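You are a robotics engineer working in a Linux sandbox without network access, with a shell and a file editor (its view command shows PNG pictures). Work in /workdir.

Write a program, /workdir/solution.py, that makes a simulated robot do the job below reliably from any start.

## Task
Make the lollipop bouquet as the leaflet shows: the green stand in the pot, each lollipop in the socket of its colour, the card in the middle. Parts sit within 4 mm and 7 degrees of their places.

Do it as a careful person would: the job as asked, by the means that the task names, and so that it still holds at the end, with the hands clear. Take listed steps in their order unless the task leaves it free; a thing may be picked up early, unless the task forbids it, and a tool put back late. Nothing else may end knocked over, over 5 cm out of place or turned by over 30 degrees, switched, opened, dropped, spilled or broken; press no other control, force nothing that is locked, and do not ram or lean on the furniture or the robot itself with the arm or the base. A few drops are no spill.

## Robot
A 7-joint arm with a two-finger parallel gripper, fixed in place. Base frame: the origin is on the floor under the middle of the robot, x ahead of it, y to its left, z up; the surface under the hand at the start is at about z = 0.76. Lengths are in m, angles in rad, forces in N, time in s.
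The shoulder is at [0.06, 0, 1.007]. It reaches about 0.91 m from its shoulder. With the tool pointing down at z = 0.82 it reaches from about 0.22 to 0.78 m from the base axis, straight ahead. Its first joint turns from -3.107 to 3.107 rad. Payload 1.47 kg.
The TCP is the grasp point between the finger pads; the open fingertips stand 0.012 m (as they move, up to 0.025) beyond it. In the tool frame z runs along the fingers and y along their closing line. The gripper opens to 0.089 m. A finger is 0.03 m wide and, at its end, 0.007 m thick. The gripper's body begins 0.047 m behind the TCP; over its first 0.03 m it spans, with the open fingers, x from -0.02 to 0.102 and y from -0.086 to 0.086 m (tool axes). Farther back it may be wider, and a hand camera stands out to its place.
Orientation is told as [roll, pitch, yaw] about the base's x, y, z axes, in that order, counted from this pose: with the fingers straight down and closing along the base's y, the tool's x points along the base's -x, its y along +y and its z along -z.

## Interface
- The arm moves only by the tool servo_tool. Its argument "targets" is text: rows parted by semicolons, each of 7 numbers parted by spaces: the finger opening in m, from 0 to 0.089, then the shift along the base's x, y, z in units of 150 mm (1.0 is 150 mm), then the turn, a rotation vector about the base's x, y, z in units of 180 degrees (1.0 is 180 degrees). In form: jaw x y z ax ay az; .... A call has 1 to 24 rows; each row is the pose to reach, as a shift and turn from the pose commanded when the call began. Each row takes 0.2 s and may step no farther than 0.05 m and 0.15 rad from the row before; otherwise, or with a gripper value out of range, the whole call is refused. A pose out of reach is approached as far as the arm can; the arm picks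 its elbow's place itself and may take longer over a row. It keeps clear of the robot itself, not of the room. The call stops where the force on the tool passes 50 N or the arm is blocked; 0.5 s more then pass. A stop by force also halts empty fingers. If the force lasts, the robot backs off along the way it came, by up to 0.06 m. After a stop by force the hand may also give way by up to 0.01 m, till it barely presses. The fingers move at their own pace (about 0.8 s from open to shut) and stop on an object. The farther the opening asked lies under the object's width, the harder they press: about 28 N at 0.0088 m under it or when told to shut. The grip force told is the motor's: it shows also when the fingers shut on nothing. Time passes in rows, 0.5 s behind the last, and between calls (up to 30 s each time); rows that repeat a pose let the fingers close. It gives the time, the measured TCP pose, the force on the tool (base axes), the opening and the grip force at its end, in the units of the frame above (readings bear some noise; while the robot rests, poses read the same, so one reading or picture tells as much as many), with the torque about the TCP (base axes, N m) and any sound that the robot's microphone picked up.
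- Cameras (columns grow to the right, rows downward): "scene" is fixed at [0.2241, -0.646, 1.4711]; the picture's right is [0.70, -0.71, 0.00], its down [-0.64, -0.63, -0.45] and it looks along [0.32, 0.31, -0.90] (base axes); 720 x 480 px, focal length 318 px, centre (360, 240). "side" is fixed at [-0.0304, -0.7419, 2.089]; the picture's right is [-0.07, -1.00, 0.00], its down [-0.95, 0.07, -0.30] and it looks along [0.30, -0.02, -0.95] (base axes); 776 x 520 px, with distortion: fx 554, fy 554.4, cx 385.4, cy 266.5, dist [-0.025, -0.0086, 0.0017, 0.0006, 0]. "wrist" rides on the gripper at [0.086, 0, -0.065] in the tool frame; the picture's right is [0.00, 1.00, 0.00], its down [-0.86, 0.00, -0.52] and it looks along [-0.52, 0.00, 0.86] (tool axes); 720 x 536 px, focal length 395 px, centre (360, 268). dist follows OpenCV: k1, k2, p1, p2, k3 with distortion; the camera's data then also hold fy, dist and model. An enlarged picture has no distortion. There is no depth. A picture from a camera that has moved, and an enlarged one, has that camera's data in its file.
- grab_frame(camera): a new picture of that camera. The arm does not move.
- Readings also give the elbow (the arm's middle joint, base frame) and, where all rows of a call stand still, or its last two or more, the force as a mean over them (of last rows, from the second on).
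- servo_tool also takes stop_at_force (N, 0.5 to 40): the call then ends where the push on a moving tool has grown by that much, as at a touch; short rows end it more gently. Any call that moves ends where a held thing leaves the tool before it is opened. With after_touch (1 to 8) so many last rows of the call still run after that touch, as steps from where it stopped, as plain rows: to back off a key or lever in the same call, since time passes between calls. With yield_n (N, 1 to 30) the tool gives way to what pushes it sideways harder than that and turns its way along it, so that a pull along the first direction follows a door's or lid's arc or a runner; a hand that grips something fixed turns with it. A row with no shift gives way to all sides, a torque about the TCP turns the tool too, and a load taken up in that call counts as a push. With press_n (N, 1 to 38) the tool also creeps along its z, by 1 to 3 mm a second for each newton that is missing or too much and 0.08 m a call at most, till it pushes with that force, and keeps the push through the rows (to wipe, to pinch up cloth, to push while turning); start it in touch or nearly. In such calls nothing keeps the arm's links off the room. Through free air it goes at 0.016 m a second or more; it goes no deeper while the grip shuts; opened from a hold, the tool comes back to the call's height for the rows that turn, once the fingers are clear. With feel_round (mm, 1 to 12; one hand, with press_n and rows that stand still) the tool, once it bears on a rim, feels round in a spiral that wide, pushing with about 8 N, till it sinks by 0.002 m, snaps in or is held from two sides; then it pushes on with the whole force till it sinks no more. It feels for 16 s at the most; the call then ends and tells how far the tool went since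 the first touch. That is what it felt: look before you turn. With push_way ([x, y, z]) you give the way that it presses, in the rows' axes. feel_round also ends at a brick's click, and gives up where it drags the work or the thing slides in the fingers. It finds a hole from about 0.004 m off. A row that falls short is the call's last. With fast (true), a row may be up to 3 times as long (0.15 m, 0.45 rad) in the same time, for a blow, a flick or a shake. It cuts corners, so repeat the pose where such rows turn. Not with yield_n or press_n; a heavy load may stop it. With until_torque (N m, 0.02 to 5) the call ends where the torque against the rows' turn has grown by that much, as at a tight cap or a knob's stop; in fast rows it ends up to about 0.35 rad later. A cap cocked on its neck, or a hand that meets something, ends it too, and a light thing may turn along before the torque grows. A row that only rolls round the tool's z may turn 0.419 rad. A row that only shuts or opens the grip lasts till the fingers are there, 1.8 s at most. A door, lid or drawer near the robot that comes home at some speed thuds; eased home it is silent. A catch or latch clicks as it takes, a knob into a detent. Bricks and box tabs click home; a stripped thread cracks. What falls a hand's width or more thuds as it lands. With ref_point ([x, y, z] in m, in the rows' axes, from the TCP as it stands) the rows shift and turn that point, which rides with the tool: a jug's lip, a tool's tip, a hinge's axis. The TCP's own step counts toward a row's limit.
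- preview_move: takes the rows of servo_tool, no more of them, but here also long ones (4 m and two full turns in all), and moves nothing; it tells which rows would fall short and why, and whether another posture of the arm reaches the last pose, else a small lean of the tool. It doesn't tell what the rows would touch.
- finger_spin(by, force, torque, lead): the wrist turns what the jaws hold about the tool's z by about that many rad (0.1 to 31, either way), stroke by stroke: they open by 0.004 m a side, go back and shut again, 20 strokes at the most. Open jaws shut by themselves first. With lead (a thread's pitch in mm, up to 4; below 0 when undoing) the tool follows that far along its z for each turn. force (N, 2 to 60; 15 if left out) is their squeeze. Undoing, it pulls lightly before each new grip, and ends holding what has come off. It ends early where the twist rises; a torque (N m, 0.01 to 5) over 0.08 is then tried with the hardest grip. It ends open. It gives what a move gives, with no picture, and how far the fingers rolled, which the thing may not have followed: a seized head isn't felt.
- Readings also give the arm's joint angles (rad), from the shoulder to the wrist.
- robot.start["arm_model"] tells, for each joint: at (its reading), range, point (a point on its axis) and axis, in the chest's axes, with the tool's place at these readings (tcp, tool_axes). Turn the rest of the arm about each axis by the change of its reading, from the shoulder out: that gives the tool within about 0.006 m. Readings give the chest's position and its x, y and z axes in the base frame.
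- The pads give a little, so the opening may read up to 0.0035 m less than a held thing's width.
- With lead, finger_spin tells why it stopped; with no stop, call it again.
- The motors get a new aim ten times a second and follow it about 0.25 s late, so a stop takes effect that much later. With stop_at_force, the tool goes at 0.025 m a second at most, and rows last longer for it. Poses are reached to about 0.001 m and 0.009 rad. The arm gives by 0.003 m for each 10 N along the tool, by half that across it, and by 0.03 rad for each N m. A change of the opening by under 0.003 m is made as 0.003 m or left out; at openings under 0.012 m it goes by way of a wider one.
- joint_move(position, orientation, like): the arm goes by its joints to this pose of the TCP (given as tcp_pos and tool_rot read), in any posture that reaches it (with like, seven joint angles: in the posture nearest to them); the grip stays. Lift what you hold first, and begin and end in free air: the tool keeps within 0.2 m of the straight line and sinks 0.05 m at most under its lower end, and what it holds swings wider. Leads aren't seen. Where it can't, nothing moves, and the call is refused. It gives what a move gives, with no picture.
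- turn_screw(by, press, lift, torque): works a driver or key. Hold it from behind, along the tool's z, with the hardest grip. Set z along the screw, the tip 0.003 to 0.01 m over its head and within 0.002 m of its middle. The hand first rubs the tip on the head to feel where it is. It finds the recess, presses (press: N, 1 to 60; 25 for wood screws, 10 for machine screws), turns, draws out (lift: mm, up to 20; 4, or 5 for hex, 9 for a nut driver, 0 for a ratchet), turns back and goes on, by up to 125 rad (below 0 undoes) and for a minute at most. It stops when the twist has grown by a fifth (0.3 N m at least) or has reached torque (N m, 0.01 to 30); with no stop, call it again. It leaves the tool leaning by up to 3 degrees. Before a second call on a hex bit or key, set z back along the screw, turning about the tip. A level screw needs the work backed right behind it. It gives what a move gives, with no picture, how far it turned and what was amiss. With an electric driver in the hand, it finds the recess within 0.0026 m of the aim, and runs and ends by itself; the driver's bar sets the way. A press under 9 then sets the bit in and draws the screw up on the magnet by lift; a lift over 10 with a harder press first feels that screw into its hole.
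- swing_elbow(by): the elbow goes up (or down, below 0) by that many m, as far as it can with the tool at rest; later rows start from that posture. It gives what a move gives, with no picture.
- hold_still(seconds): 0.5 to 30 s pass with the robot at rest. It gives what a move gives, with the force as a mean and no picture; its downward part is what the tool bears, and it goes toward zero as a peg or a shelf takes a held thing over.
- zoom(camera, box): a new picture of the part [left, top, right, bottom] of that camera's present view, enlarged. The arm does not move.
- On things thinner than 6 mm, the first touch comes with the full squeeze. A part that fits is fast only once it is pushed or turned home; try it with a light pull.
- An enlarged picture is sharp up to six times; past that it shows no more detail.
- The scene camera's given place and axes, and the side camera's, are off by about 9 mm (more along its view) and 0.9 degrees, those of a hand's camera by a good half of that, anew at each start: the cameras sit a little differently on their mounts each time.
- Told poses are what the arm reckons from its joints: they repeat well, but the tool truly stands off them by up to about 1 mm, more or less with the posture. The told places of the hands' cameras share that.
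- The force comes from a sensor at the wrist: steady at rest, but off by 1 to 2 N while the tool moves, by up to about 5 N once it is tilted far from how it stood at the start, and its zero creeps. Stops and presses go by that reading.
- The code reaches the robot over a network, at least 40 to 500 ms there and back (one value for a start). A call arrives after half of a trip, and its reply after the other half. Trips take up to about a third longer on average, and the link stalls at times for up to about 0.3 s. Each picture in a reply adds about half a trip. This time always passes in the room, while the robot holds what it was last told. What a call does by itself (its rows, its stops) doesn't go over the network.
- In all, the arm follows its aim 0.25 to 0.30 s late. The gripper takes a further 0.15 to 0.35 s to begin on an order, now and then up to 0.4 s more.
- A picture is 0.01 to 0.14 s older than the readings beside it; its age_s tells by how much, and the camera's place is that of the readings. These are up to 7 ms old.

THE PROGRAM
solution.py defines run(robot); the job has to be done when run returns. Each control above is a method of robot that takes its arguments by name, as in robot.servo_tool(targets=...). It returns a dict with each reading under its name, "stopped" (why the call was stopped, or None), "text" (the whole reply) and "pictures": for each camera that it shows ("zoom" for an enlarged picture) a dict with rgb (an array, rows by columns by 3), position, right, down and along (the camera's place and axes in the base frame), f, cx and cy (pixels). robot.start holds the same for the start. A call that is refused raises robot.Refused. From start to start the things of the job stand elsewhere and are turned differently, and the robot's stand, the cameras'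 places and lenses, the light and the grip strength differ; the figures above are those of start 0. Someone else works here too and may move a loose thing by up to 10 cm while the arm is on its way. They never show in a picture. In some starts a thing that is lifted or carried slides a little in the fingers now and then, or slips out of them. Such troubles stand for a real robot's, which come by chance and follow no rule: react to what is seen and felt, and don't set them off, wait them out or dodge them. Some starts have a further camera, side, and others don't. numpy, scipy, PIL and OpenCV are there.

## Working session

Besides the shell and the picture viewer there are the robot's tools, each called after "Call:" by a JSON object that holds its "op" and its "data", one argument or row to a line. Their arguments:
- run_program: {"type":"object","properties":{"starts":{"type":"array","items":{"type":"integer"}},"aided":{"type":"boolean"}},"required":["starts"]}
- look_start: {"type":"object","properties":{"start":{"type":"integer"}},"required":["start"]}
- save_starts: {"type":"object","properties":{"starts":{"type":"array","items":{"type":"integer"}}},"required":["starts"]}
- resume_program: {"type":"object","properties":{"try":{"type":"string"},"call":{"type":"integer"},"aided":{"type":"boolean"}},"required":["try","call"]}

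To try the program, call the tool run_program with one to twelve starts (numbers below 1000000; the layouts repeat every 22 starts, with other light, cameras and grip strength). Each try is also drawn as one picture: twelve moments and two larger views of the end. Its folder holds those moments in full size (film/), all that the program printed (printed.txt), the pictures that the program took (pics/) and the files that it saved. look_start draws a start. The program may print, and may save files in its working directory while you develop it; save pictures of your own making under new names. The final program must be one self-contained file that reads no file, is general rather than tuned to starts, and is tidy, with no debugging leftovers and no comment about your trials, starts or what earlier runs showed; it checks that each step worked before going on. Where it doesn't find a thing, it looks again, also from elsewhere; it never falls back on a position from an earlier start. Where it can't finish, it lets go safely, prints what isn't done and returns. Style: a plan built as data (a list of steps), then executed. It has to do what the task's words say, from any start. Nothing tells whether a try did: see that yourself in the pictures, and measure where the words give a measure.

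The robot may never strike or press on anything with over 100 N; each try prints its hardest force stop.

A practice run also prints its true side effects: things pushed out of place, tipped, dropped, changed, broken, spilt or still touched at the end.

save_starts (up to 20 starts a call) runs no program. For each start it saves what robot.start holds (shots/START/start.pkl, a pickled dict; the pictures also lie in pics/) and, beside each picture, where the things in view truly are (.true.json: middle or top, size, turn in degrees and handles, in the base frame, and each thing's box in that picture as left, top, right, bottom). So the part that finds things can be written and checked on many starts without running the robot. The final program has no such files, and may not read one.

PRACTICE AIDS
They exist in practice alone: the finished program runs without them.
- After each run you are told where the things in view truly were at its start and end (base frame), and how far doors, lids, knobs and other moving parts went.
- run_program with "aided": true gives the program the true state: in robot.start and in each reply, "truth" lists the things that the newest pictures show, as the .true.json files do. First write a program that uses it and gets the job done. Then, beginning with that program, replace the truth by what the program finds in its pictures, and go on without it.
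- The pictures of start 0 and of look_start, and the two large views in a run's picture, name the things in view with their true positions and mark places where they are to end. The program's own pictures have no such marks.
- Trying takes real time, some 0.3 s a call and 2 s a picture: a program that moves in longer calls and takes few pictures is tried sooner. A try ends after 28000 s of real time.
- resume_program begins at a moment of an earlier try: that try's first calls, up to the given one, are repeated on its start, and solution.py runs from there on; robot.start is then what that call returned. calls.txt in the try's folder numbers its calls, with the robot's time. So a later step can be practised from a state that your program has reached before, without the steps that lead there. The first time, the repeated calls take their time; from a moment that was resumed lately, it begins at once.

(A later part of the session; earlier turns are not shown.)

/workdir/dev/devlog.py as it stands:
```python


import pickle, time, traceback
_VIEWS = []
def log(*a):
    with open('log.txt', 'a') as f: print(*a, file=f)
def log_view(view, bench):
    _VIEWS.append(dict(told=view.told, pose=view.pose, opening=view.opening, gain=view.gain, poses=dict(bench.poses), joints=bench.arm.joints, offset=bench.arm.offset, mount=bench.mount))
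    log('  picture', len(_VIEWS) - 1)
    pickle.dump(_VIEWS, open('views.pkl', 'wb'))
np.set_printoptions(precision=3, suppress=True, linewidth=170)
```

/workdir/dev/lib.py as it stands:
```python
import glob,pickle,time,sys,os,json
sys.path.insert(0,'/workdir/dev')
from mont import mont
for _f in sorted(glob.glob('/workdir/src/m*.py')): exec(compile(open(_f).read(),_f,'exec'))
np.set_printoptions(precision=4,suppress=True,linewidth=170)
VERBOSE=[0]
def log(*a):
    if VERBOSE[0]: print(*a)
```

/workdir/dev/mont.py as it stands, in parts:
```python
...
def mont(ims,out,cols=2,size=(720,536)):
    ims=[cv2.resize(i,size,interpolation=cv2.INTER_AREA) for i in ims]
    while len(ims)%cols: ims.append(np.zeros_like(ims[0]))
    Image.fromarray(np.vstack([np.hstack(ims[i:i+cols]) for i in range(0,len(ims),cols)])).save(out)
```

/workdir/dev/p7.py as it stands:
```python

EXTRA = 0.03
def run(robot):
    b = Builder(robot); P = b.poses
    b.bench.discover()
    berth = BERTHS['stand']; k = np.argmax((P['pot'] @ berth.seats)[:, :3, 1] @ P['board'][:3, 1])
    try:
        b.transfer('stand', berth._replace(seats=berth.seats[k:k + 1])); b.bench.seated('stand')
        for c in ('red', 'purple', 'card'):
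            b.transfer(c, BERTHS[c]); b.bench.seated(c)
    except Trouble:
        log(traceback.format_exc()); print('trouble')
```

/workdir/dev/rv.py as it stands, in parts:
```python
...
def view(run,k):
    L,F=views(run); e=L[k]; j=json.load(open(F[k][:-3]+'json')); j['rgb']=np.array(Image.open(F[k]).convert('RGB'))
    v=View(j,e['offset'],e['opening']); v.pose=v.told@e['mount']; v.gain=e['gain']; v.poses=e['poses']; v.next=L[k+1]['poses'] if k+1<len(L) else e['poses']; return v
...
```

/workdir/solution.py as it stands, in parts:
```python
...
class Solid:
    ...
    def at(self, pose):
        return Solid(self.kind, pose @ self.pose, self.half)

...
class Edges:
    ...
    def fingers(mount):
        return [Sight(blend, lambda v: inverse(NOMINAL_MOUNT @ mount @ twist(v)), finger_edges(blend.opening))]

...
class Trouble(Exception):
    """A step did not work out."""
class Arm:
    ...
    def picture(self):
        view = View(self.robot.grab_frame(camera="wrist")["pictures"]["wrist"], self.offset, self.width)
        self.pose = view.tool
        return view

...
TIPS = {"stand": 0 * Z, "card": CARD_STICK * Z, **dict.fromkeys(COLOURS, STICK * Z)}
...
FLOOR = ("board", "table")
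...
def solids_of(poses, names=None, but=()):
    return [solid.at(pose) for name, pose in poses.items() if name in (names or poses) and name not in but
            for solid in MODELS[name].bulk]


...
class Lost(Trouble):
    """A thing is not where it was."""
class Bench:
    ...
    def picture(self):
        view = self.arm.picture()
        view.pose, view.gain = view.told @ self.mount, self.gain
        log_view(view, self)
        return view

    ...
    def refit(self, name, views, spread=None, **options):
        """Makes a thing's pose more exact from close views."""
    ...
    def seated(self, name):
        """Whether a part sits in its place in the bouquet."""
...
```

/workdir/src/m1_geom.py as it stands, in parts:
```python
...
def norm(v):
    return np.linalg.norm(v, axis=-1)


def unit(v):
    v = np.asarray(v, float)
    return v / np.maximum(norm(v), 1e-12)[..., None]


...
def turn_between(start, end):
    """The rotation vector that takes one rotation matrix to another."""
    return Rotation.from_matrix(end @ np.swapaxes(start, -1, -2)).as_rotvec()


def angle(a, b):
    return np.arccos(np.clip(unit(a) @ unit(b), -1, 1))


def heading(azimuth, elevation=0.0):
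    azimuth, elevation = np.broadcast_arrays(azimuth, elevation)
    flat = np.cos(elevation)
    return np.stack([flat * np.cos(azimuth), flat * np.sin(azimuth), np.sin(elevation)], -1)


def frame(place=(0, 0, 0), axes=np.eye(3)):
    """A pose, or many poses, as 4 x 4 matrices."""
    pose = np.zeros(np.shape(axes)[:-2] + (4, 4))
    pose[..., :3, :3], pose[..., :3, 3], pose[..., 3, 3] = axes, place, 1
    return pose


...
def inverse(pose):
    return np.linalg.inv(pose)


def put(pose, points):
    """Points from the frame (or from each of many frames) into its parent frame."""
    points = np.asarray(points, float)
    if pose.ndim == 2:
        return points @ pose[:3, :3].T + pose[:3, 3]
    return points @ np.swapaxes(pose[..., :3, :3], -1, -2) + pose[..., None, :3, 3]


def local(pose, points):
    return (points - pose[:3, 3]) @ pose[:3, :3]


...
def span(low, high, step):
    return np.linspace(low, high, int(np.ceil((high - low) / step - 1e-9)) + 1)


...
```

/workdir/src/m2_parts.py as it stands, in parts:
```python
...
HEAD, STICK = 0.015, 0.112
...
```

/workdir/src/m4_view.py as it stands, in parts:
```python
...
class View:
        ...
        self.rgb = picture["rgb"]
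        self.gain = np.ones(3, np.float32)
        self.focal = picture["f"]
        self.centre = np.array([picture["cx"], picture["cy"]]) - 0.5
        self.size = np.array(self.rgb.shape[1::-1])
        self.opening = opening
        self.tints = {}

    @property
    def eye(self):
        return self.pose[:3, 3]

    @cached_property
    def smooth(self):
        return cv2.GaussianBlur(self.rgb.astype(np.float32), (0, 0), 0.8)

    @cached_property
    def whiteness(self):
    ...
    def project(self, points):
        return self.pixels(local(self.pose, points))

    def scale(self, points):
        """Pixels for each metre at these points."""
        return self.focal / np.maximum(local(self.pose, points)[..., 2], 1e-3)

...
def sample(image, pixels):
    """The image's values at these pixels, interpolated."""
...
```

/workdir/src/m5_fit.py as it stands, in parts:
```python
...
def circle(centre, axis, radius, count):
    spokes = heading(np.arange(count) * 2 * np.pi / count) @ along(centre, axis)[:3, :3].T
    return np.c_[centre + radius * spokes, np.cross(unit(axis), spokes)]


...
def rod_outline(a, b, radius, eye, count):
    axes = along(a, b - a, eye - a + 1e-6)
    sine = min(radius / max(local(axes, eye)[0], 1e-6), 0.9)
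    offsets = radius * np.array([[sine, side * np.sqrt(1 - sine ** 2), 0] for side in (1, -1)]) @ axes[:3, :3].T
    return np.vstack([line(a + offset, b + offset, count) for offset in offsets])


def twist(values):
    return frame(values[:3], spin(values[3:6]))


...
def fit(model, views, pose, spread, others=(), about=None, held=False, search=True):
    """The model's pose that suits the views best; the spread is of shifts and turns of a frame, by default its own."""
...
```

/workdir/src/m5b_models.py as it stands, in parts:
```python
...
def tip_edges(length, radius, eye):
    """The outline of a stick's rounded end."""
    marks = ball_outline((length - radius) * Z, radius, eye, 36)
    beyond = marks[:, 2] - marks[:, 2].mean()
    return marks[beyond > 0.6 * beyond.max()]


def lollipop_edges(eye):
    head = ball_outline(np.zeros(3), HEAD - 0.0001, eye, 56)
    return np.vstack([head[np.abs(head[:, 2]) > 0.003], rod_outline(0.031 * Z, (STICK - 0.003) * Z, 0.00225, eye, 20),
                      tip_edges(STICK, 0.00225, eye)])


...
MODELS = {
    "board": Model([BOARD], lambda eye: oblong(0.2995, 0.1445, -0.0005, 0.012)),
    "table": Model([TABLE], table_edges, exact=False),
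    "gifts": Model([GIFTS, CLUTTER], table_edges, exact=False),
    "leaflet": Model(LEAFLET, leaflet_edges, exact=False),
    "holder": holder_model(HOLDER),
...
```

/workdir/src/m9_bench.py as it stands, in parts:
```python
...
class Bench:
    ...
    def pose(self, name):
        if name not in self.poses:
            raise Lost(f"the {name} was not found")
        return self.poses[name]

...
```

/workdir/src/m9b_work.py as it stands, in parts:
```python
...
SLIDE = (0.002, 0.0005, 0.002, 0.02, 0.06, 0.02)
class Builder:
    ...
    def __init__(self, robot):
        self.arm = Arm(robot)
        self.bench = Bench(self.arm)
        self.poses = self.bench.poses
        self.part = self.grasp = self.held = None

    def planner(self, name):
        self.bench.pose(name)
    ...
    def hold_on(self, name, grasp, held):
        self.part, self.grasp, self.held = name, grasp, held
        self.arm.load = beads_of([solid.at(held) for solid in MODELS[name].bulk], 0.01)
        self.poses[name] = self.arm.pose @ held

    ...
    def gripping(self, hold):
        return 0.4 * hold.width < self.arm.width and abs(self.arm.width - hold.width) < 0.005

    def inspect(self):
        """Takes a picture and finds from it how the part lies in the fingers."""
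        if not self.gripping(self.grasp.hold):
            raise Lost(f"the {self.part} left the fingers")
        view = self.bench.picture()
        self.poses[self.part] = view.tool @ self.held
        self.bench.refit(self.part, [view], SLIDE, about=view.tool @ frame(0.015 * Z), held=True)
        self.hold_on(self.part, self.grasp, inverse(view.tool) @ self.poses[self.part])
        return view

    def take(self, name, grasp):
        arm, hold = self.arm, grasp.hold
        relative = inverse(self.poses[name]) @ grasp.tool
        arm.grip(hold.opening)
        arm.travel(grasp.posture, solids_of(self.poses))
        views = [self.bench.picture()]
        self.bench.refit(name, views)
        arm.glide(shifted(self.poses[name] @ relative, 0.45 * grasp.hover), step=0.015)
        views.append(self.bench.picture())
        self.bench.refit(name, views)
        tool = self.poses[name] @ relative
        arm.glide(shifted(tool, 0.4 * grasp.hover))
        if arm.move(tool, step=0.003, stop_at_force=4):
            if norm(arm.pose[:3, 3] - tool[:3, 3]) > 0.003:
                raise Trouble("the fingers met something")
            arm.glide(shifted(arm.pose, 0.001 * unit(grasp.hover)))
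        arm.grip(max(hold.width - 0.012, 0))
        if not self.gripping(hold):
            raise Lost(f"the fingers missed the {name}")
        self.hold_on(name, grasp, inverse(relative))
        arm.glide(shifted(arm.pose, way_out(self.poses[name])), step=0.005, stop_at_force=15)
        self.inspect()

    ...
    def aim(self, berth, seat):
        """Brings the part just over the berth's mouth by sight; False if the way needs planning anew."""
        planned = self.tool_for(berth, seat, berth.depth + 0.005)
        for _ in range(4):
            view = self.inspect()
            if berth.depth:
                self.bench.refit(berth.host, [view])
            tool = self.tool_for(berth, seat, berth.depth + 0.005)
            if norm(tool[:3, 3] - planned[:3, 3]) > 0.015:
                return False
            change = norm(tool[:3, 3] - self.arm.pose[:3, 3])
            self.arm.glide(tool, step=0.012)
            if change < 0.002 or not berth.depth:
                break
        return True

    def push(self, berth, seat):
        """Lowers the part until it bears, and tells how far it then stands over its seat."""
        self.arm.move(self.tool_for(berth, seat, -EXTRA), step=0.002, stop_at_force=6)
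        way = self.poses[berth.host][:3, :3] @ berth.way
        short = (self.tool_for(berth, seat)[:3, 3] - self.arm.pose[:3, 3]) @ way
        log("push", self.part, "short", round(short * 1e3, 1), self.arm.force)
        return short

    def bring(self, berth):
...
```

View /workdir/pics/a.png

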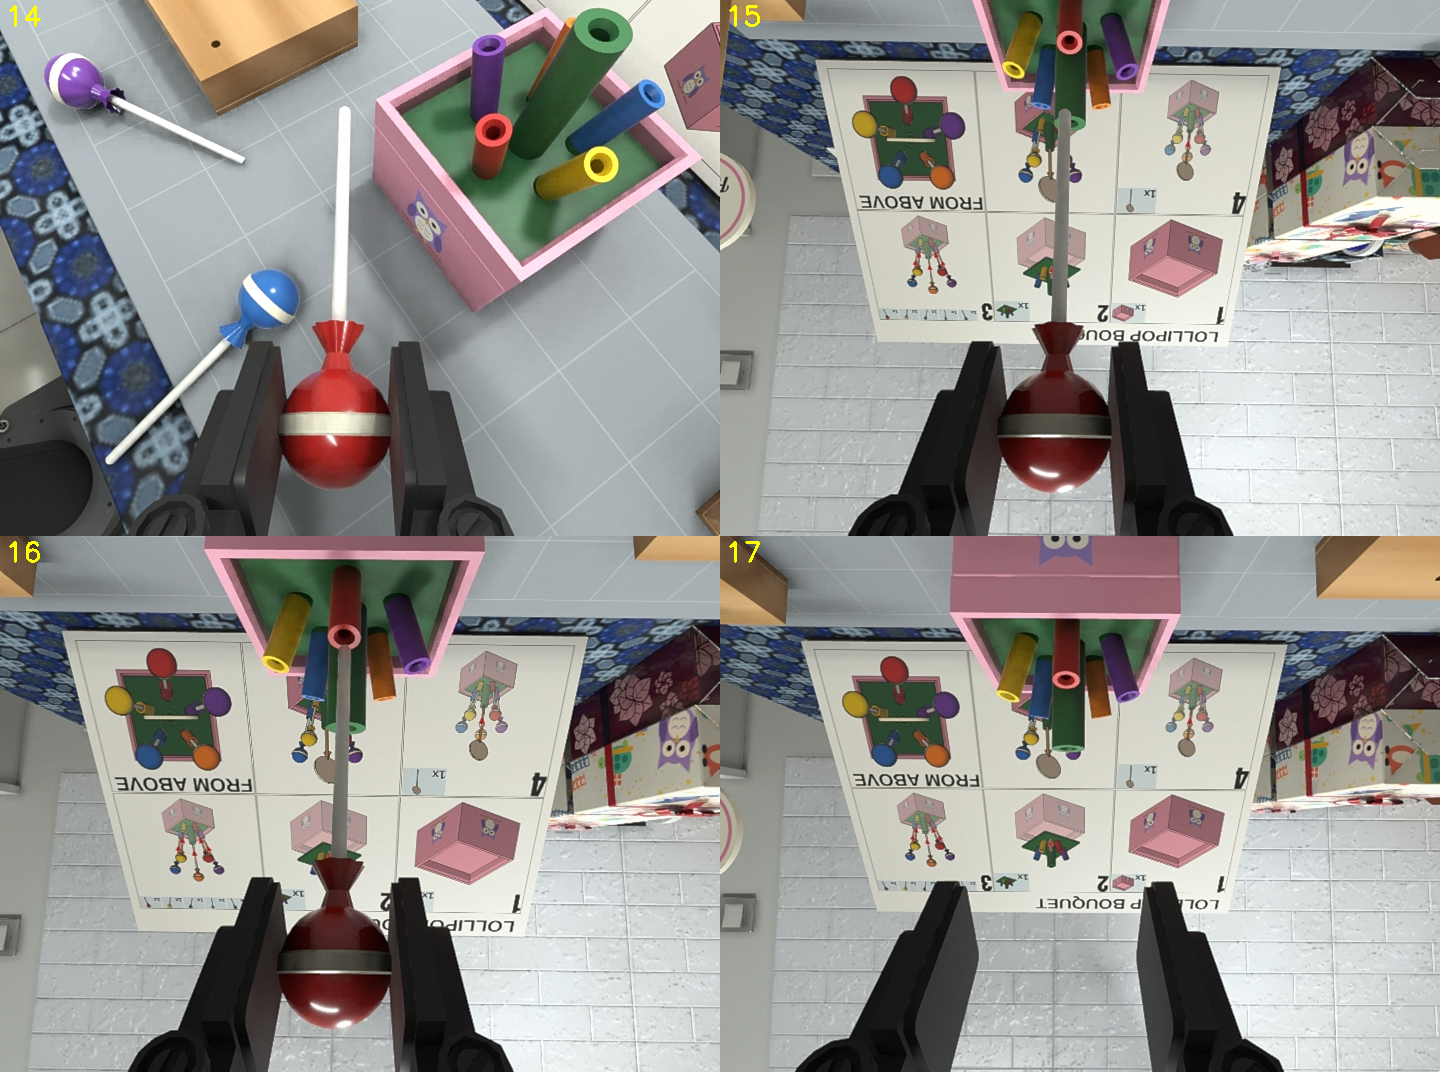

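```bash
cd /workdir; cat > dev/band.py <<'E'
from rv import *
ims=[]
for k,n in ((12,'red'),(13,'red'),(14,'red'),(15,'red'),(16,'red'),(14,'purple')):
    v=view('012_start0',k); p=v.poses[n]
    if n=='red' and k>=14:
        v14=view('012_start0',14); p14=fit(MODELS[n],[v14],v14.poses[n],[.002,.002,.002,.03,.03,0],held=True).pose
        p=v.tool@inverse(v14.tool)@p14
    else: p=fit(MODELS[n],[v],p,[.002,.002,.002,.03,.03,0]).pose
    # unroll the head along its axis
    eye=local(p,v.eye); a0=np.arctan2(eye[1],eye[0])
    zs=span(-.006,.006,.00005); res=[]
    for R in (.015,):
      for da in (-.9,-.45,0,.45,.9):
        pts=put(p,np.sqrt(R**2-zs**2)[:,None]*heading(a0+da)+zs[:,None]*Z)
        prof=sample(v.smooth,v.project(pts))[:,1]; g=np.gradient(gaussian_filter1d(prof,2))
        res.append((round(zs[g.argmax()]*1e3,2),round(zs[g.argmin()]*1e3,2)))
    print(k,n,'view angle',np.degrees(angle(eye,Z)).round(),'dist',norm(eye).round(3),np.array(res).tolist())
    u=v.project(put(p,.008*Z)); s=int(v.scale(p[:3,3])*.056)
    ims.append(cv2.resize(cv2.getRectSubPix(v.rgb,(s,s),tuple(float(a) for a in u)),(450,450),interpolation=cv2.INTER_CUBIC))
mont(ims,'/workdir/pics/a.png',3,(450,450))
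E
cd dev; rm -f ../pics/a.png; python3 band.py
```

```text
12 red view angle 93.0 dist 0.195 [[-2.5, 2.5], [-2.3, 2.65], [-2.25, 2.65], [-2.5, 2.8], [-2.25, 2.75]]
13 red view angle 93.0 dist 0.15 [[-2.5, 2.65], [-2.35, 2.9], [-2.3, 2.8], [-2.3, 2.95], [-2.45, 2.95]]
14 red view angle 93.0 dist 0.192 [[3.75, -5.05], [-3.1, -5.1], [5.85, -5.1], [1.95, -4.95], [3.5, -5.15]]
15 red view angle 93.0 dist 0.192 [[0.35, -5.8], [-0.35, -5.8], [5.05, -5.8], [3.9, -5.75], [3.95, -5.7]]
16 red view angle 93.0 dist 0.192 [[5.7, -5.8], [-3.2, -5.8], [-2.65, -5.8], [5.75, -5.75], [3.95, -5.7]]
14 purple view angle 49.0 dist 0.313 [[-3.9, 2.55], [-3.3, 2.45], [-2.65, 2.5], [-3.05, 2.65], [-3.6, 2.6]]
```

```bash
cd /workdir/dev; sed -i "s/v14.poses\[n\],/v14.next[n],/" band.py; rm -f ../pics/a.png; python3 band.py
```

```text
12 red view angle 93.0 dist 0.195 [[-2.5, 2.5], [-2.3, 2.65], [-2.25, 2.65], [-2.5, 2.8], [-2.25, 2.75]]
13 red view angle 93.0 dist 0.15 [[-2.5, 2.65], [-2.35, 2.9], [-2.3, 2.8], [-2.3, 2.95], [-2.45, 2.95]]
14 red view angle 91.0 dist 0.115 [[-2.5, 2.65], [-2.45, 2.75], [-4.5, 2.75], [-2.5, 2.75], [-2.5, 2.7]]
15 red view angle 91.0 dist 0.115 [[-3.0, -2.35], [-2.9, -2.3], [-2.9, -2.2], [-2.95, -2.2], [-3.0, -2.3]]
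16 red view angle 91.0 dist 0.115 [[-3.0, -2.4], [-2.9, -2.3], [-2.9, -2.2], [-2.95, -2.2], [-3.0, -2.3]]
14 purple view angle 49.0 dist 0.313 [[-3.9, 2.55], [-3.3, 2.45], [-2.65, 2.5], [-3.05, 2.65], [-3.6, 2.6]]
```

View /workdir/pics/a.png

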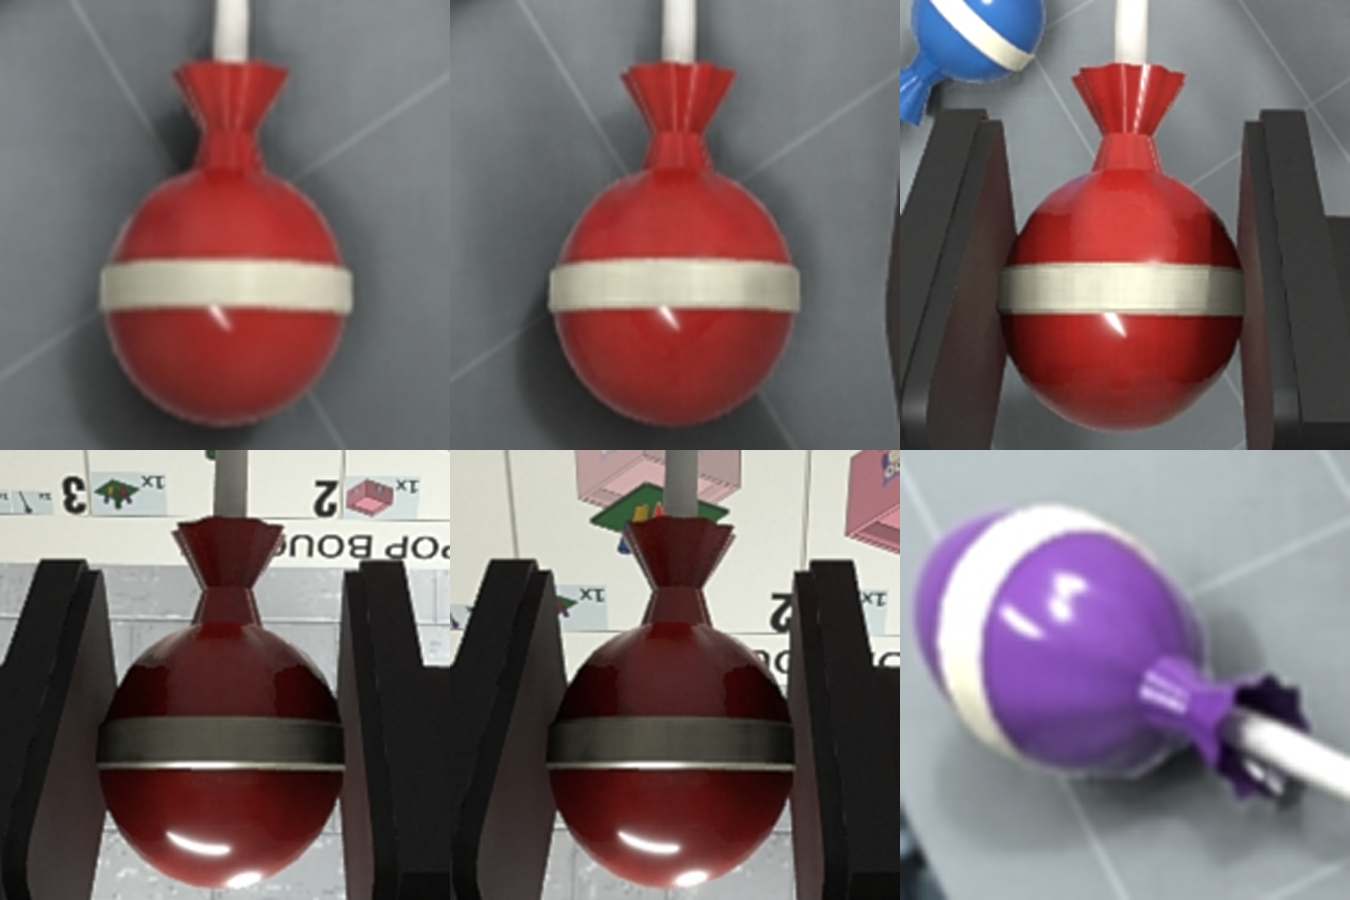

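```bash
cd /workdir; python3 - <<'E'
p='src/m5b_models.py'; s=open(p).read()
s=s.replace('''    return np.vstack([head[np.abs(head[:, 2]) > 0.003], rod_outline(0.031 * Z, (STICK - 0.003) * Z, 0.00225, eye, 20),
                      tip_edges(STICK, 0.00225, eye)])''','''    band = np.vstack([circle(z * Z, Z, 0.0151, 28) for z in (-0.0026, 0.0027)])
    return np.vstack([head[np.abs(head[:, 2]) > 0.003], band[unit(band[:, :3]) @ unit(eye) > 0.4],
                      rod_outline(0.031 * Z, (STICK - 0.003) * Z, 0.00225, eye, 20), tip_edges(STICK, 0.00225, eye)])''')
open(p,'w').write(s)
p='src/m4_view.py'; s=open(p).read()
s=s.replace('''    @property
    def eye(self):''','''    def in_hand(self):
        """The same view, told in the tool's frame."""
        view = copy.copy(self)
        view.pose, view.tool = inverse(self.tool) @ self.pose, np.eye(4)
        return view

    @property
    def eye(self):''')
open(p,'w').write(s)
E
cat > dev/ih.py <<'E'
from rv import *
run='012_start0'
def show(tag,f,ref): 
    tip=lambda p:put(p,STICK*Z)*1e3
    print(tag,round(f.support,2),f.marks,'head',(f.pose[:3,3]*1e3).round(1),'tip',tip(f.pose).round(1))
V={k:view(run,k) for k in (14,15,16)}; H={k:v.in_hand() for k,v in V.items()}
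h=inverse(V[14].tool)@V[14].next['red']
for ks in ([14],[15],[16],[14,15],[15,16]):
    for pert in ([0]*6,[.002,0,-.002,0,.08,0],[-.003,0,.001,0,-.1,0]):
        a=frame(.015*Z)
        show(ks,fit(MODELS['red'],[H[k] for k in ks],a@twist(np.array(pert))@inverse(a)@h,SLIDE,about=a,held=True),h)
V={k:view(run,k) for k in (8,9,10)}; H={k:v.in_hand() for k,v in V.items()}
h=inverse(V[8].tool)@V[8].next['stand']
for k in H:
    f=fit(MODELS['stand'],[H[k]],h,SLIDE,about=a,held=True); print(k,f.support,(f.pose[:3,3]*1e3).round(1),np.degrees(turn_between(h[:3,:3],f.pose[:3,:3])).round(1))
E
cd dev; python3 ih.py; python3 tfind.py 0 3 9 | grep -v '^ '; python3 rv.py 012_start0 8 9 10 11
```

```text
[14] 0.85 118 head [-8.  -0.1 15.9] tip [ 58.6   0.4 105.9]
[14] 0.85 118 head [-7.9 -0.1 15.8] tip [ 58.6   0.4 105.8]
[14] 0.85 118 head [-8.1 -0.1 15.9] tip [ 58.6   0.4 105.9]
[15] 0.85 118 head [-7.5 -0.1 14.6] tip [ 57.8   0.3 105.6]
[15] 0.85 118 head [-7.5 -0.1 14.6] tip [ 57.8   0.3 105.6]
[15] 0.84 118 head [-7.5 -0.1 14.6] tip [ 57.7   0.3 105.7]
[16] 0.85 118 head [-7.5 -0.1 14.7] tip [ 57.9   0.3 105.6]
[16] 0.85 118 head [-7.5 -0.  14.6] tip [ 57.9   0.3 105.5]
[16] 0.85 118 head [-7.6 -0.1 14.7] tip [ 57.8   0.3 105.6]
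[14, 15] 0.69 236 head [-7.3 -0.  14.6] tip [ 58.    0.4 105.6]
[14, 15] 0.69 236 head [-7.2 -0.  14.6] tip [ 58.    0.4 105.6]
[14, 15] 0.69 236 head [-7.4 -0.  14.7] tip [ 57.9   0.3 105.7]
[15, 16] 0.85 236 head [-7.5 -0.1 14.6] tip [ 57.8   0.3 105.6]
[15, 16] 0.85 236 head [-7.5 -0.1 14.6] tip [ 57.8   0.3 105.6]
[15, 16] 0.85 236 head [-7.5 -0.1 14.7] tip [ 57.8   0.3 105.6]
8 0.8162971 [ 6.9 -0.4 67.8] [0. 0. 0.]
9 0.8435886 [ 6.7 -0.3 67.9] [-0.6 -0.1 -3.4]
10 0.84923476 [ 6.6 -0.3 68. ] [-0.6 -0.1 -3.3]
0 table [-1.  0.] 0.0 0.80 | leaf [ 55. 173.] 0.4 0.76 | hol 0.3 | car 1.7 | pot 0.4 | sta 1.7 | [1.5 0.2 0. ] | car 1.2 | red 1.1 | yel 0.8 | blu 0.6 | ora 0.4 | pur 0.6 5.4s
3 table [-0.  0.] 0.0 0.76 | leaf [ 56. 176.] -0.1 0.71 | hol 0.4 | car 1.7 | pot 1.2 | sta 1.5 | [ 0.9  0.3 -0.1] | car 0.7 | red 1.4 | yel 1.6 | blu 1.0 | ora 0.9 | pur 1.3 6.4s
9 table [-0.  0.] 0.1 0.81 | leaf [ 50. 172.] 0.2 0.74 | hol 0.0 | car 1.0 | pot 0.8 | sta 1.4 | [-0.4  1.4  0.1] | car 0.3 | red 1.2 | yel 1.2 | blu 0.9 | ora 1.4 | pur 1.7 4.4s
```

View /workdir/pics/a.png

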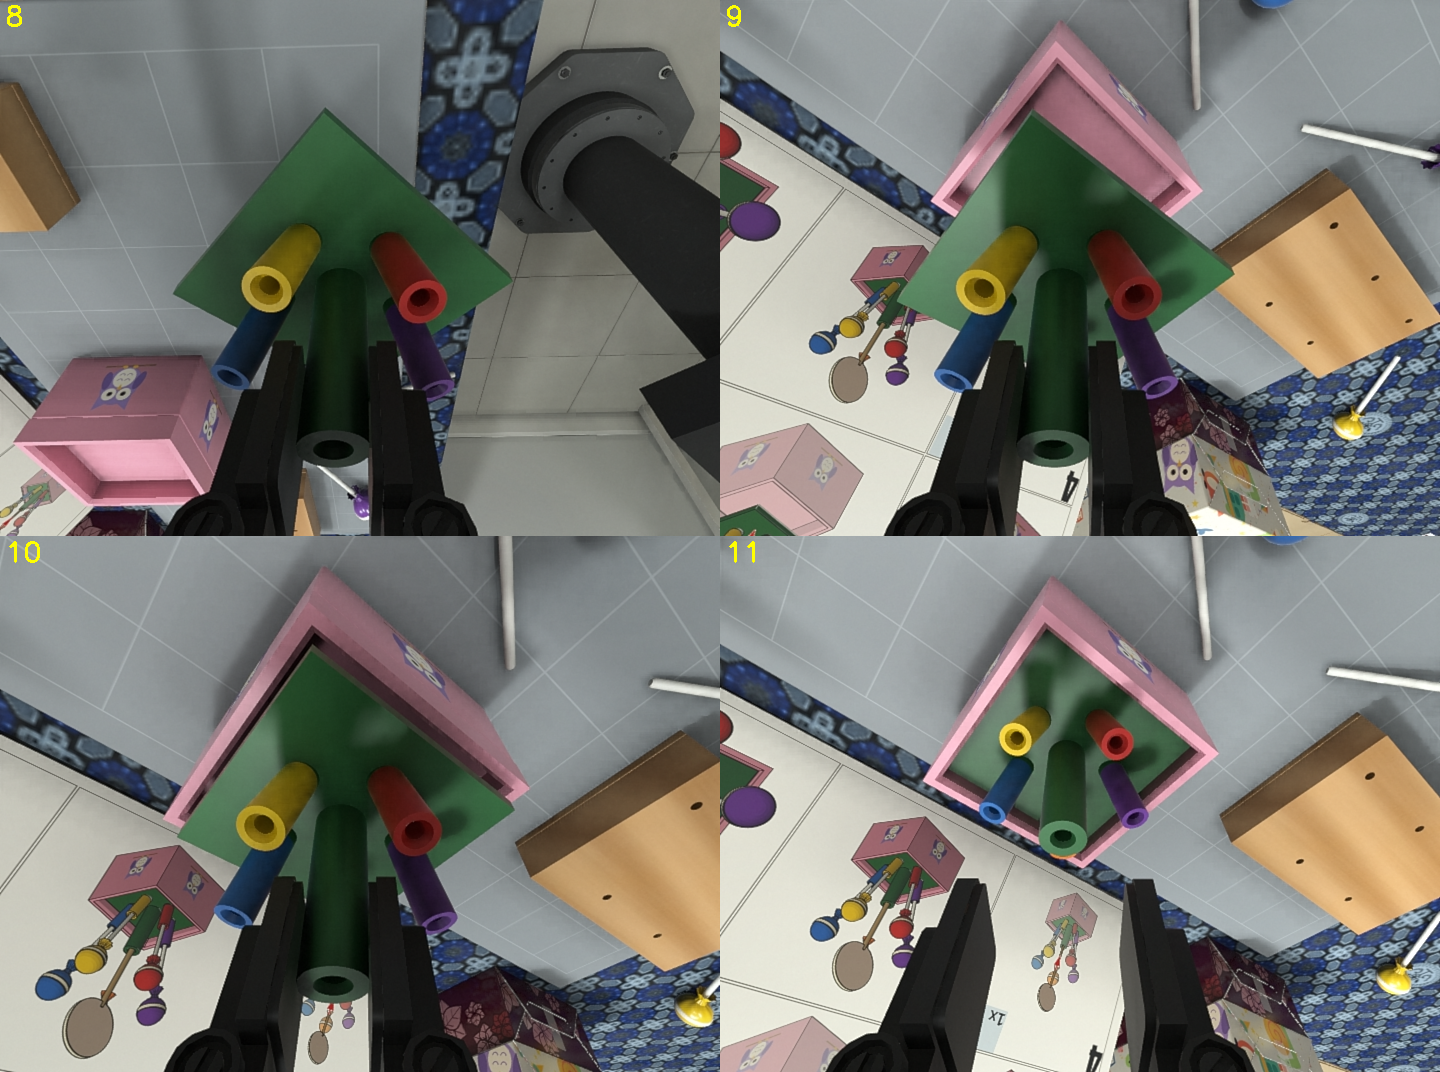

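```bash
cd /workdir; python3 - <<'E'
p='src/m9b_work.py'; s=open(p).read()
a=s.index('    def inspect('); b=s.index('    def take(')
s=s[:a]+'''    def inspect(self, afresh=False):
        """Takes a picture and finds from it, and from the one before, how the part lies in the fingers."""
        if not self.gripping(self.grasp.hold):
            raise Lost(f"the {self.part} left the fingers")
        view = self.bench.picture()
        self.glimpses = [view.in_hand()] + ([] if afresh else self.glimpses[:1])
        others = [solid.at(inverse(view.tool)) for solid in solids_of(self.poses, but=[self.part, *FLOOR])]
        found = fit(MODELS[self.part], self.glimpses, self.held, SLIDE, others, frame(0.015 * Z), held=True)
        log("  held", self.part, round(found.support, 2), found.marks, "at", (found.pose[:3, 3] * 1e3).round(1), "tip", (put(found.pose, TIPS[self.part]) * 1e3).round(1), "turn", np.degrees(turn_between(self.held[:3, :3], found.pose[:3, :3])).round(1), "doubt", (found.doubt * 1e3).round(1))
        if found.support < 0.35:
            raise Trouble(f"the {self.part} does not show in the fingers")
        self.hold_on(self.part, self.grasp, found.pose)
        return view

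'''+s[b:]
s=s.replace('''stop_at_force=15)
        self.inspect()''','''stop_at_force=15)
        self.inspect(afresh=True)''')
s=s.replace('''        self.part = self.grasp = self.held = None
''','''        self.part = self.grasp = self.held = None
        self.glimpses = []
''')
s=s.replace('''        return short
''','''        if berth.depth:
            self.bench.refit(berth.host, [self.inspect(afresh=True)])
            self.bench.seated(self.part)
        return short
''')
open(p,'w').write(s)
E
cat src/m*.py dev/devlog.py dev/p7.py > solution.py; python3 -c "import ast;ast.parse(open('solution.py').read())"
```

```text
(no output)
```

Call:
{"op": "run_program", "data": {
  "starts": [0]
}}

```text
start 0: the program ran to its end; ended at 192 s after 117 calls; force stops 0; side effects: none; picture: runs/013_start0/film.png
truly, at the start (base frame, m): pink flower pot middle [0.416, -0.587, 0.802], turned -45.0 degrees; green stand middle [0.166, -0.605, 0.801], turned -89.0 degrees; red lollipop middle [0.333, -0.521, 0.778], turned -78.0 degrees; yellow lollipop middle [0.713, -0.273, 0.769], turned 78.0 degrees; blue lollipop middle [0.289, -0.457, 0.775], turned 57.0 degrees; orange lollipop middle [0.535, -0.2, 0.769], turned -118.0 degrees; purple lollipop middle [0.422, -0.38, 0.778], turned 168.0 degrees; round greeting card middle [0.273, -0.741, 0.867], turned -135.0 degrees; lollipop holder middle [0.534, -0.392, 0.784], turned -135.0 degrees; grey work board middle [0.4, -0.527, 0.764], turned -135.0 degrees
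truly, at the end (base frame, m): pink flower pot middle [0.416, -0.587, 0.802], turned -45.0 degrees; green stand middle [0.416, -0.588, 0.851], turned -135.0 degrees; red lollipop middle [0.385, -0.557, 0.888], turned 27.0 degrees; yellow lollipop middle [0.713, -0.273, 0.769], turned 78.0 degrees; blue lollipop middle [0.289, -0.457, 0.775], turned 57.0 degrees; orange lollipop middle [0.535, -0.2, 0.769], turned -118.0 degrees; purple lollipop middle [0.436, -0.549, 0.888], turned -11.0 degrees; round greeting card middle [0.416, -0.587, 0.917], turned -125.0 degrees; grey work board middle [0.4, -0.527, 0.764], turned -135.0 degrees; card holder middle [0.272, -0.74, 0.784], turned -135.0 degrees; leaflet middle [0.552, -0.757, 0.893], turned -135.0 degrees; lollipop holder middle [0.534, -0.392, 0.784], turned -135.0 degrees; gift with a red bow middle [0.79, -0.497, 0.859], turned -134.0 degrees
```

```bash
cd /workdir; awk '/== transfer red/{p=1} p' runs/013_start0/log.txt | grep -v '^jump' | cut -c1-150; python3 dev/rv.py 013_start0 17 18 26 27 28 29 30 31 32
```

```text
== transfer red stand ((0, <function plumb at 0x7f85ce34b920>, 0.046, 0.03), np.float64(2.0), np.float64(4.0))
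    . 61.8 [ 405.4 -587.1  946. ] 0.046 0.1 [0.3 0.3 0. ]  
    . 63.5 [ 357.  -516.8  946.3] 0.046 0.1 [ 0.4 -0.1  0.2]  
    . 65.6 [ 329.5 -504.3  929. ] 0.046 0.0 [0.5 0.3 0.1]  
    . 67.8 [ 301.9 -493.1  912.2] 0.046 0.0 [0.7 0.1 0.4]  
    . 69.9 [ 274.4 -480.6  895.7] 0.046 0.1 [0.5 0.2 0.2]  
    . 72.0 [ 246.  -467.9  878.8] 0.046 0.0 [ 0.7  0.2 -0.3]  
    . 73.2 [ 279.5 -533.3  878.9] 0.046 0.0 [0.4 0.5 0.1]  
  picture 13
  refit red 0.81 118 [-0.4 -0.5 -0.2] [-0.4 -0.8  0. ] doubt [0.6 0.1 0.1 1.8 5.  0. ]
    . 75.1 [ 279.3 -531.2  834.4] 0.046 0.1 [0.8 0.  0.1]  
  picture 14
  refit red 0.81 236 [0.3 0.2 0.1] [ 0.1 -0.1 -0. ] doubt [0.4 0.1 0.  1.1 3.1 0. ]
    . 76.5 [ 279.3 -532.7  830.6] 0.046 0.0 [0.7 0.2 0.2]  
    . 79.7 [ 279.1 -532.2  798.2] 0.046 0.1 [0.6 0.2 0.1]  
    . 81.0 [ 279.  -532.2  798.3] 0.0305 27.6 [0.7 0.  0.2]  
    . 85.2 [ 279.  -532.   878.5] 0.0305 27.9 [ 0.7  0.  -0.2]  
  picture 15
  held red 0.84 118 at [-7.2 -0.1 16.5] tip [ 59.9  -0.8 106.2] turn [ 0.3 -0.  -0.2] doubt [ 0.2  0.1  0.2 11.7  2.6 15.6]
    . 86.8 [ 245.9 -467.9  878.1] 0.0305 27.8 [ 0.9  0.  -0.2]  
    . 89.1 [ 261.1 -459.2  927.4] 0.03 28.0 [ 1.2  0.  -0.1]  
    . 91.5 [ 277.8 -451.5  975.2] 0.0295 27.9 [ 1.4  0.  -0.4]  
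    . 94.1 [ 293.6 -443.5 1024.1] 0.0293 27.0 [ 1.3  0.3 -0.1]  
    . 95.3 [ 333.2 -503.7 1023.6] 0.0293 26.5 [ 1.6  0.1 -0.2]  
  picture 16
  held red 0.79 235 at [-6.3 -0.1 15.5] tip [ 59.8  -0.6 105.9] turn [-0.1 -0.6  0. ] doubt [ 0.2  0.1  0.1 11.5  1.9 15.6]
  refit stand 0.82 207 [0.8 1.  0.4] [ 0.   0.  -0.1] doubt [0.1 0.4 0.3 0.  0.  2.6]
    . 97.9 [ 359.8 -531.3  974.5] 0.0293 27.0 [ 1.4  0.  -0.5]  
  picture 17
  held red 0.86 234 at [-5.9 -0.  15.1] tip [ 59.8  -0.4 105.8] turn [-0.1 -0.2  0. ] doubt [ 0.1  0.1  0.1 11.5  1.8 15.8]
  refit stand 0.81 209 [-0.  -0.4  0.1] [-0. -0. -0.] doubt [0.1 0.3 0.1 0.  0.  2.3]
    . 99.4 [ 359.6 -531.5  974.9] 0.0293 26.5 [ 1.4  0.  -0.3]  
    . 104.6 [ 366.9 -539.   939.5] 0.0293 27.3 [1.3 0.1 0.7] stopped in row 22: the force on the tool changed by as much as was asked; the commanded p
push red short -1.9 [1.3 0.1 0.7]
  picture 18
  held red 0.87 94 at [-5.8 -0.1 15.1] tip [ 61.5  -0.  104.6] turn [-0.2  1.   0.1] doubt [ 0.2  0.1  0.2 11.7  5.7 15.8]
  refit stand 0.84 202 [0.4 0.1 0.1] [-0. -0.  0.] doubt [0.1 0.3 0.1 0.  0.  2.4]
  seated? red 3.0 1.1
    . 106.5 [ 366.8 -539.   939.5] 0.0455 0.1 [ 1.2 -0.1  0.4]  
    . 108.5 [ 333.4 -505.1  975.7] 0.0455 0.0 [ 1.4 -0.1  0.2]  
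  picture 19
  refit red 0.79 95 [ 1.3 -0.3  0.7] [-0.2 -0.9  0. ] doubt [0.5 0.1 0.2 2.3 8.4 0. ]
  seated? red 3.3 0.2
== transfer purple stand ((0, <function plumb at 0x7f85ce34b920>, 0.046, 0.03), np.float64(2.0), np.float64(4.0))
    . 110.0 [ 333.5 -505.3  975.7] 0.0455 0.1 [1.4 0.  0.2]  
    . 111.3 [ 293.4 -444.3  976.4] 0.0455 0.1 [1.4 0.2 0.1]  
    . 113.3 [ 323.2 -391.8  943.6] 0.0455 0.1 [ 0.7  0.6 -0.3]  
    . 115.3 [ 353.2 -339.5  911.5] 0.0455 0.1 [0.4 0.  0.1]  
    . 117.4 [ 382.4 -287.1  879.5] 0.0455 0.0 [ 1.3  0.1 -0.3]  
    . 118.5 [ 434.6 -326.   879.2] 0.0455 0.0 [ 1.   0.3 -0.5]  
  picture 20
  refit purple 0.84 118 [-1.4 -0.4  0.9] [ 0.   0.2 -0. ] doubt [0.6 0.1 0.1 1.8 5.1 0. ]
    . 120.6 [ 433.8 -326.4  832.9] 0.0455 0.0 [ 1.3  0.1 -0.1]  
  picture 21
  refit purple 0.77 236 [-1.5  0.2  0.1] [-0.1  0.4 -0. ] doubt [0.4 0.1 0.1 1.1 3.3 0. ]
    . 122.0 [ 434.6 -325.7  828.4] 0.0455 0.3 [1.3 0.1 0. ]  
    . 125.2 [ 434.3 -327.   796.4] 0.0455 0.0 [ 1.4 -0.2  0. ]  
    . 126.5 [ 434.1 -326.9  796.6] 0.0305 28.0 [1.1 0.  0.4]  
    . 130.7 [ 433.8 -327.   876.4] 0.0305 28.2 [ 1.6  0.2 -0.7]  
  picture 22
  held purple 0.84 119 at [-6.3 -0.1 14.2] tip [ 58.6  -0.1 105.5] turn [ 0.1 -0.9  0. ] doubt [ 0.2  0.1  0.1 11.4  2.4 15.8]
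    . 133.3 [ 446.2 -379.9  925.8] 0.03 28.2 [ 1.3  0.3 -0.8]  
    . 135.6 [ 457.1 -432.9  975.2] 0.03 28.1 [ 1.2  0.  -0.7]  
    . 137.9 [ 470.1 -485.4 1025.1] 0.03 27.4 [ 1.4  0.1 -0.6]  
  picture 23
  held purple 0.61 238 at [-6.7 -0.1 14.3] tip [ 57.7  -0.1 105.9] turn [-0.  -0.3  0. ] doubt [ 0.2  0.1  0.1 11.4  2.2 16.1]
  refit stand 0.8 199 [ 1.2 -1.1  0. ] [-0.   0.  -0.1] doubt [0.4 0.1 0.3 0.  0.  2.6]
    . 140.4 [ 451.  -517.2  973. ] 0.03 28.3 [ 1.2  0.2 -0.8]  
  picture 24
  held purple 0.78 238 at [-6.2 -0.  13.3] tip [ 57.5   0.1 105.4] turn [-0.1 -0.4  0. ] doubt [ 0.1  0.1  0.1 11.2  1.7 16.1]
  refit stand 0.81 197 [-0.5  0.   0.1] [-0.  -0.   0.1] doubt [0.3 0.1 0.2 0.  0.  2.4]
    . 142.0 [ 451.5 -517.   974.5] 0.03 27.9 [ 1.2  0.3 -0.8]  
    . 147.4 [ 446.4 -527.1  938.4] 0.03 27.8 [ 1.6  0.2 -0.1] stopped in row 22: the force on the tool changed by as much as was asked; the commanded 
push purple short -2.1 [ 1.6  0.2 -0.1]
  picture 25
  held purple 0.82 94 at [-6.1 -0.  13.3] tip [ 59.2  -0.  104.3] turn [ 0.1  1.  -0. ] doubt [ 0.2  0.1  0.2 11.4  5.6 16.2]
  refit stand 0.76 196 [ 0.2 -0.3 -0.1] [-0.  -0.  -0.1] doubt [0.3 0.1 0.1 0.  0.  2.5]
  seated? purple 2.1 0.7
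    . 149.3 [ 446.4 -527.1  938.4] 0.0465 0.1 [ 1.3  0.  -0.6]  
    . 151.3 [ 467.7 -485.4  975.8] 0.0465 0.0 [ 1.4  0.1 -0.7]  
  picture 26
  refit purple 0.77 95 [ 2.6 -0.1  0.2] [ 0.  -1.2 -0. ] doubt [0.5 0.1 0.2 2.2 8.5 0. ]
  seated? purple 2.3 0.6
== transfer card stand ((1, <built-in function array>, 0.02, 0.0058), np.float64(2.0), np.float64(3.43))
    . 153.3 [ 467.8 -485.2  975.9] 0.0205 0.1 [ 1.5  0.1 -0.8]  
    . 154.7 [ 411.8 -426.7  975.7] 0.0205 0.0 [ 1.3 -0.1 -0.6]  
    . 156.7 [ 337.1 -493.6  960.2] 0.0205 0.0 [ 0.8  0.4 -0.3]  
    . 158.7 [ 263.5 -560.3  945.5] 0.0205 0.0 [ 0.4  0.6 -0.2]  
    . 160.7 [ 188.5 -626.3  929.9] 0.0205 0.0 [1.2 0.3 0.1]  
    . 162.1 [ 214.6 -711.6  930.4] 0.0205 0.1 [1.1 0.6 0.1]  
  picture 27
  refit card 0.81 62 [ 1.5 -0.6  0. ] [-0.2  0.   0.8] doubt [ 0.2  0.7  0.2 13.1  4.2 47.9]
    . 163.9 [ 241.  -726.5  898.3] 0.0205 0.1 [ 1.2  0.3 -0.1]  
  picture 28
  refit card 0.54 115 [ 0.2 -0.9 -0.2] [ 0.3 -0.6 -1.1] doubt [ 0.2  0.6  0.2 11.4  3.4 46.2]
    . 165.4 [ 244.9 -728.9  895.6] 0.0205 0.1 [1.1 0.3 0.3]  
    . 168.5 [ 264.6 -738.6  872.5] 0.0205 0.1 [ 1.   0.3 -0.1]  
    . 170.1 [ 264.7 -738.5  872.6] 0.006 27.4 [1.4 0.6 0. ]  
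    . 174.3 [ 264.2 -740.4  953.5] 0.006 26.6 [ 1.1  0.6 -0.1]  
  picture 29
  held card 0.8 42 at [-48.2  -0.2 -32.4] tip [65.7  0.1 72.8] turn [-0.1  2.3  0.1] doubt [ 1.5  0.2  1.5 14.6 30.4 14. ]
    . 176.3 [ 384.4 -572.  1039.2] 0.006 27.5 [ 1.2 -0.1 -0.1]  
  picture 30
  held card 0.87 84 at [-48.   -0.1 -33. ] tip [65.5  0.  72.6] turn [ 0.1 -0.2 -0. ] doubt [ 1.4  0.1  1.3 14.7 28.9 13.6]
  refit stand 0.87 17 [-1.1  0.3  0.1] [ 0.   0.  -0.1] doubt [ 0.3  1.   0.9  0.   0.  11.9]
    . 178.6 [ 408.6 -583.5  985.3] 0.006 26.7 [ 1.1  0.3 -0.4]  
  picture 31
  held card 0.98 48 at [-47.8  -0.  -32.7] tip [65.3  0.  73.2] turn [ 0.  -0.2 -0. ] doubt [ 1.6  0.2  1.5 14.9 33.3 13.8]
  refit stand 0.81 68 [ 0.1  0.2 -0.2] [-0.  -0.   0.5] doubt [0.1 0.3 0.3 0.  0.  3.7]
    . 180.2 [ 408.4 -583.8  985.3] 0.006 27.5 [ 1.2  0.4 -0.2]  
    . 185.3 [ 408.2 -583.7  942.7] 0.006 27.0 [ 0.9  0.1 -0.2]  
    . 187.6 [ 407.8 -584.2  935.8] 0.006 27.1 [0.8 0.3 1.4] stopped in row 8: the force on the tool changed by as much as was asked; the commanded pos
push card short -14.8 [0.8 0.3 1.4]
  picture 32
  held card 0.95 12 at [-47.8   0.1 -32.8] tip [65.  -0.1 73.6] turn [ 0.1 -0.2 -0.1] doubt [ 1.9  0.3  1.9 16.  52.  14.9]
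  refit stand 0.81 184 [-0.6  0.7 -0. ] [-0.   0.  -0.2] doubt [0.  0.1 0.1 0.  0.  1.5]
  seated? card 14.8 0.4
    . 189.2 [ 408.4 -584.8  935.7] 0.02 0.1 [0.6 0.5 0.8]  
    . 191.2 [ 368.9 -564.9  976.3] 0.02 0.1 [ 0.8  0.3 -0.1]  
  picture 33
  refit card 0.81 36 [-1.   0.8 -1.3] [0.1 0.6 0.5] doubt [ 0.5  1.7  0.3 13.8  5.2 57.1]
  seated? card 13.6 0.8
```

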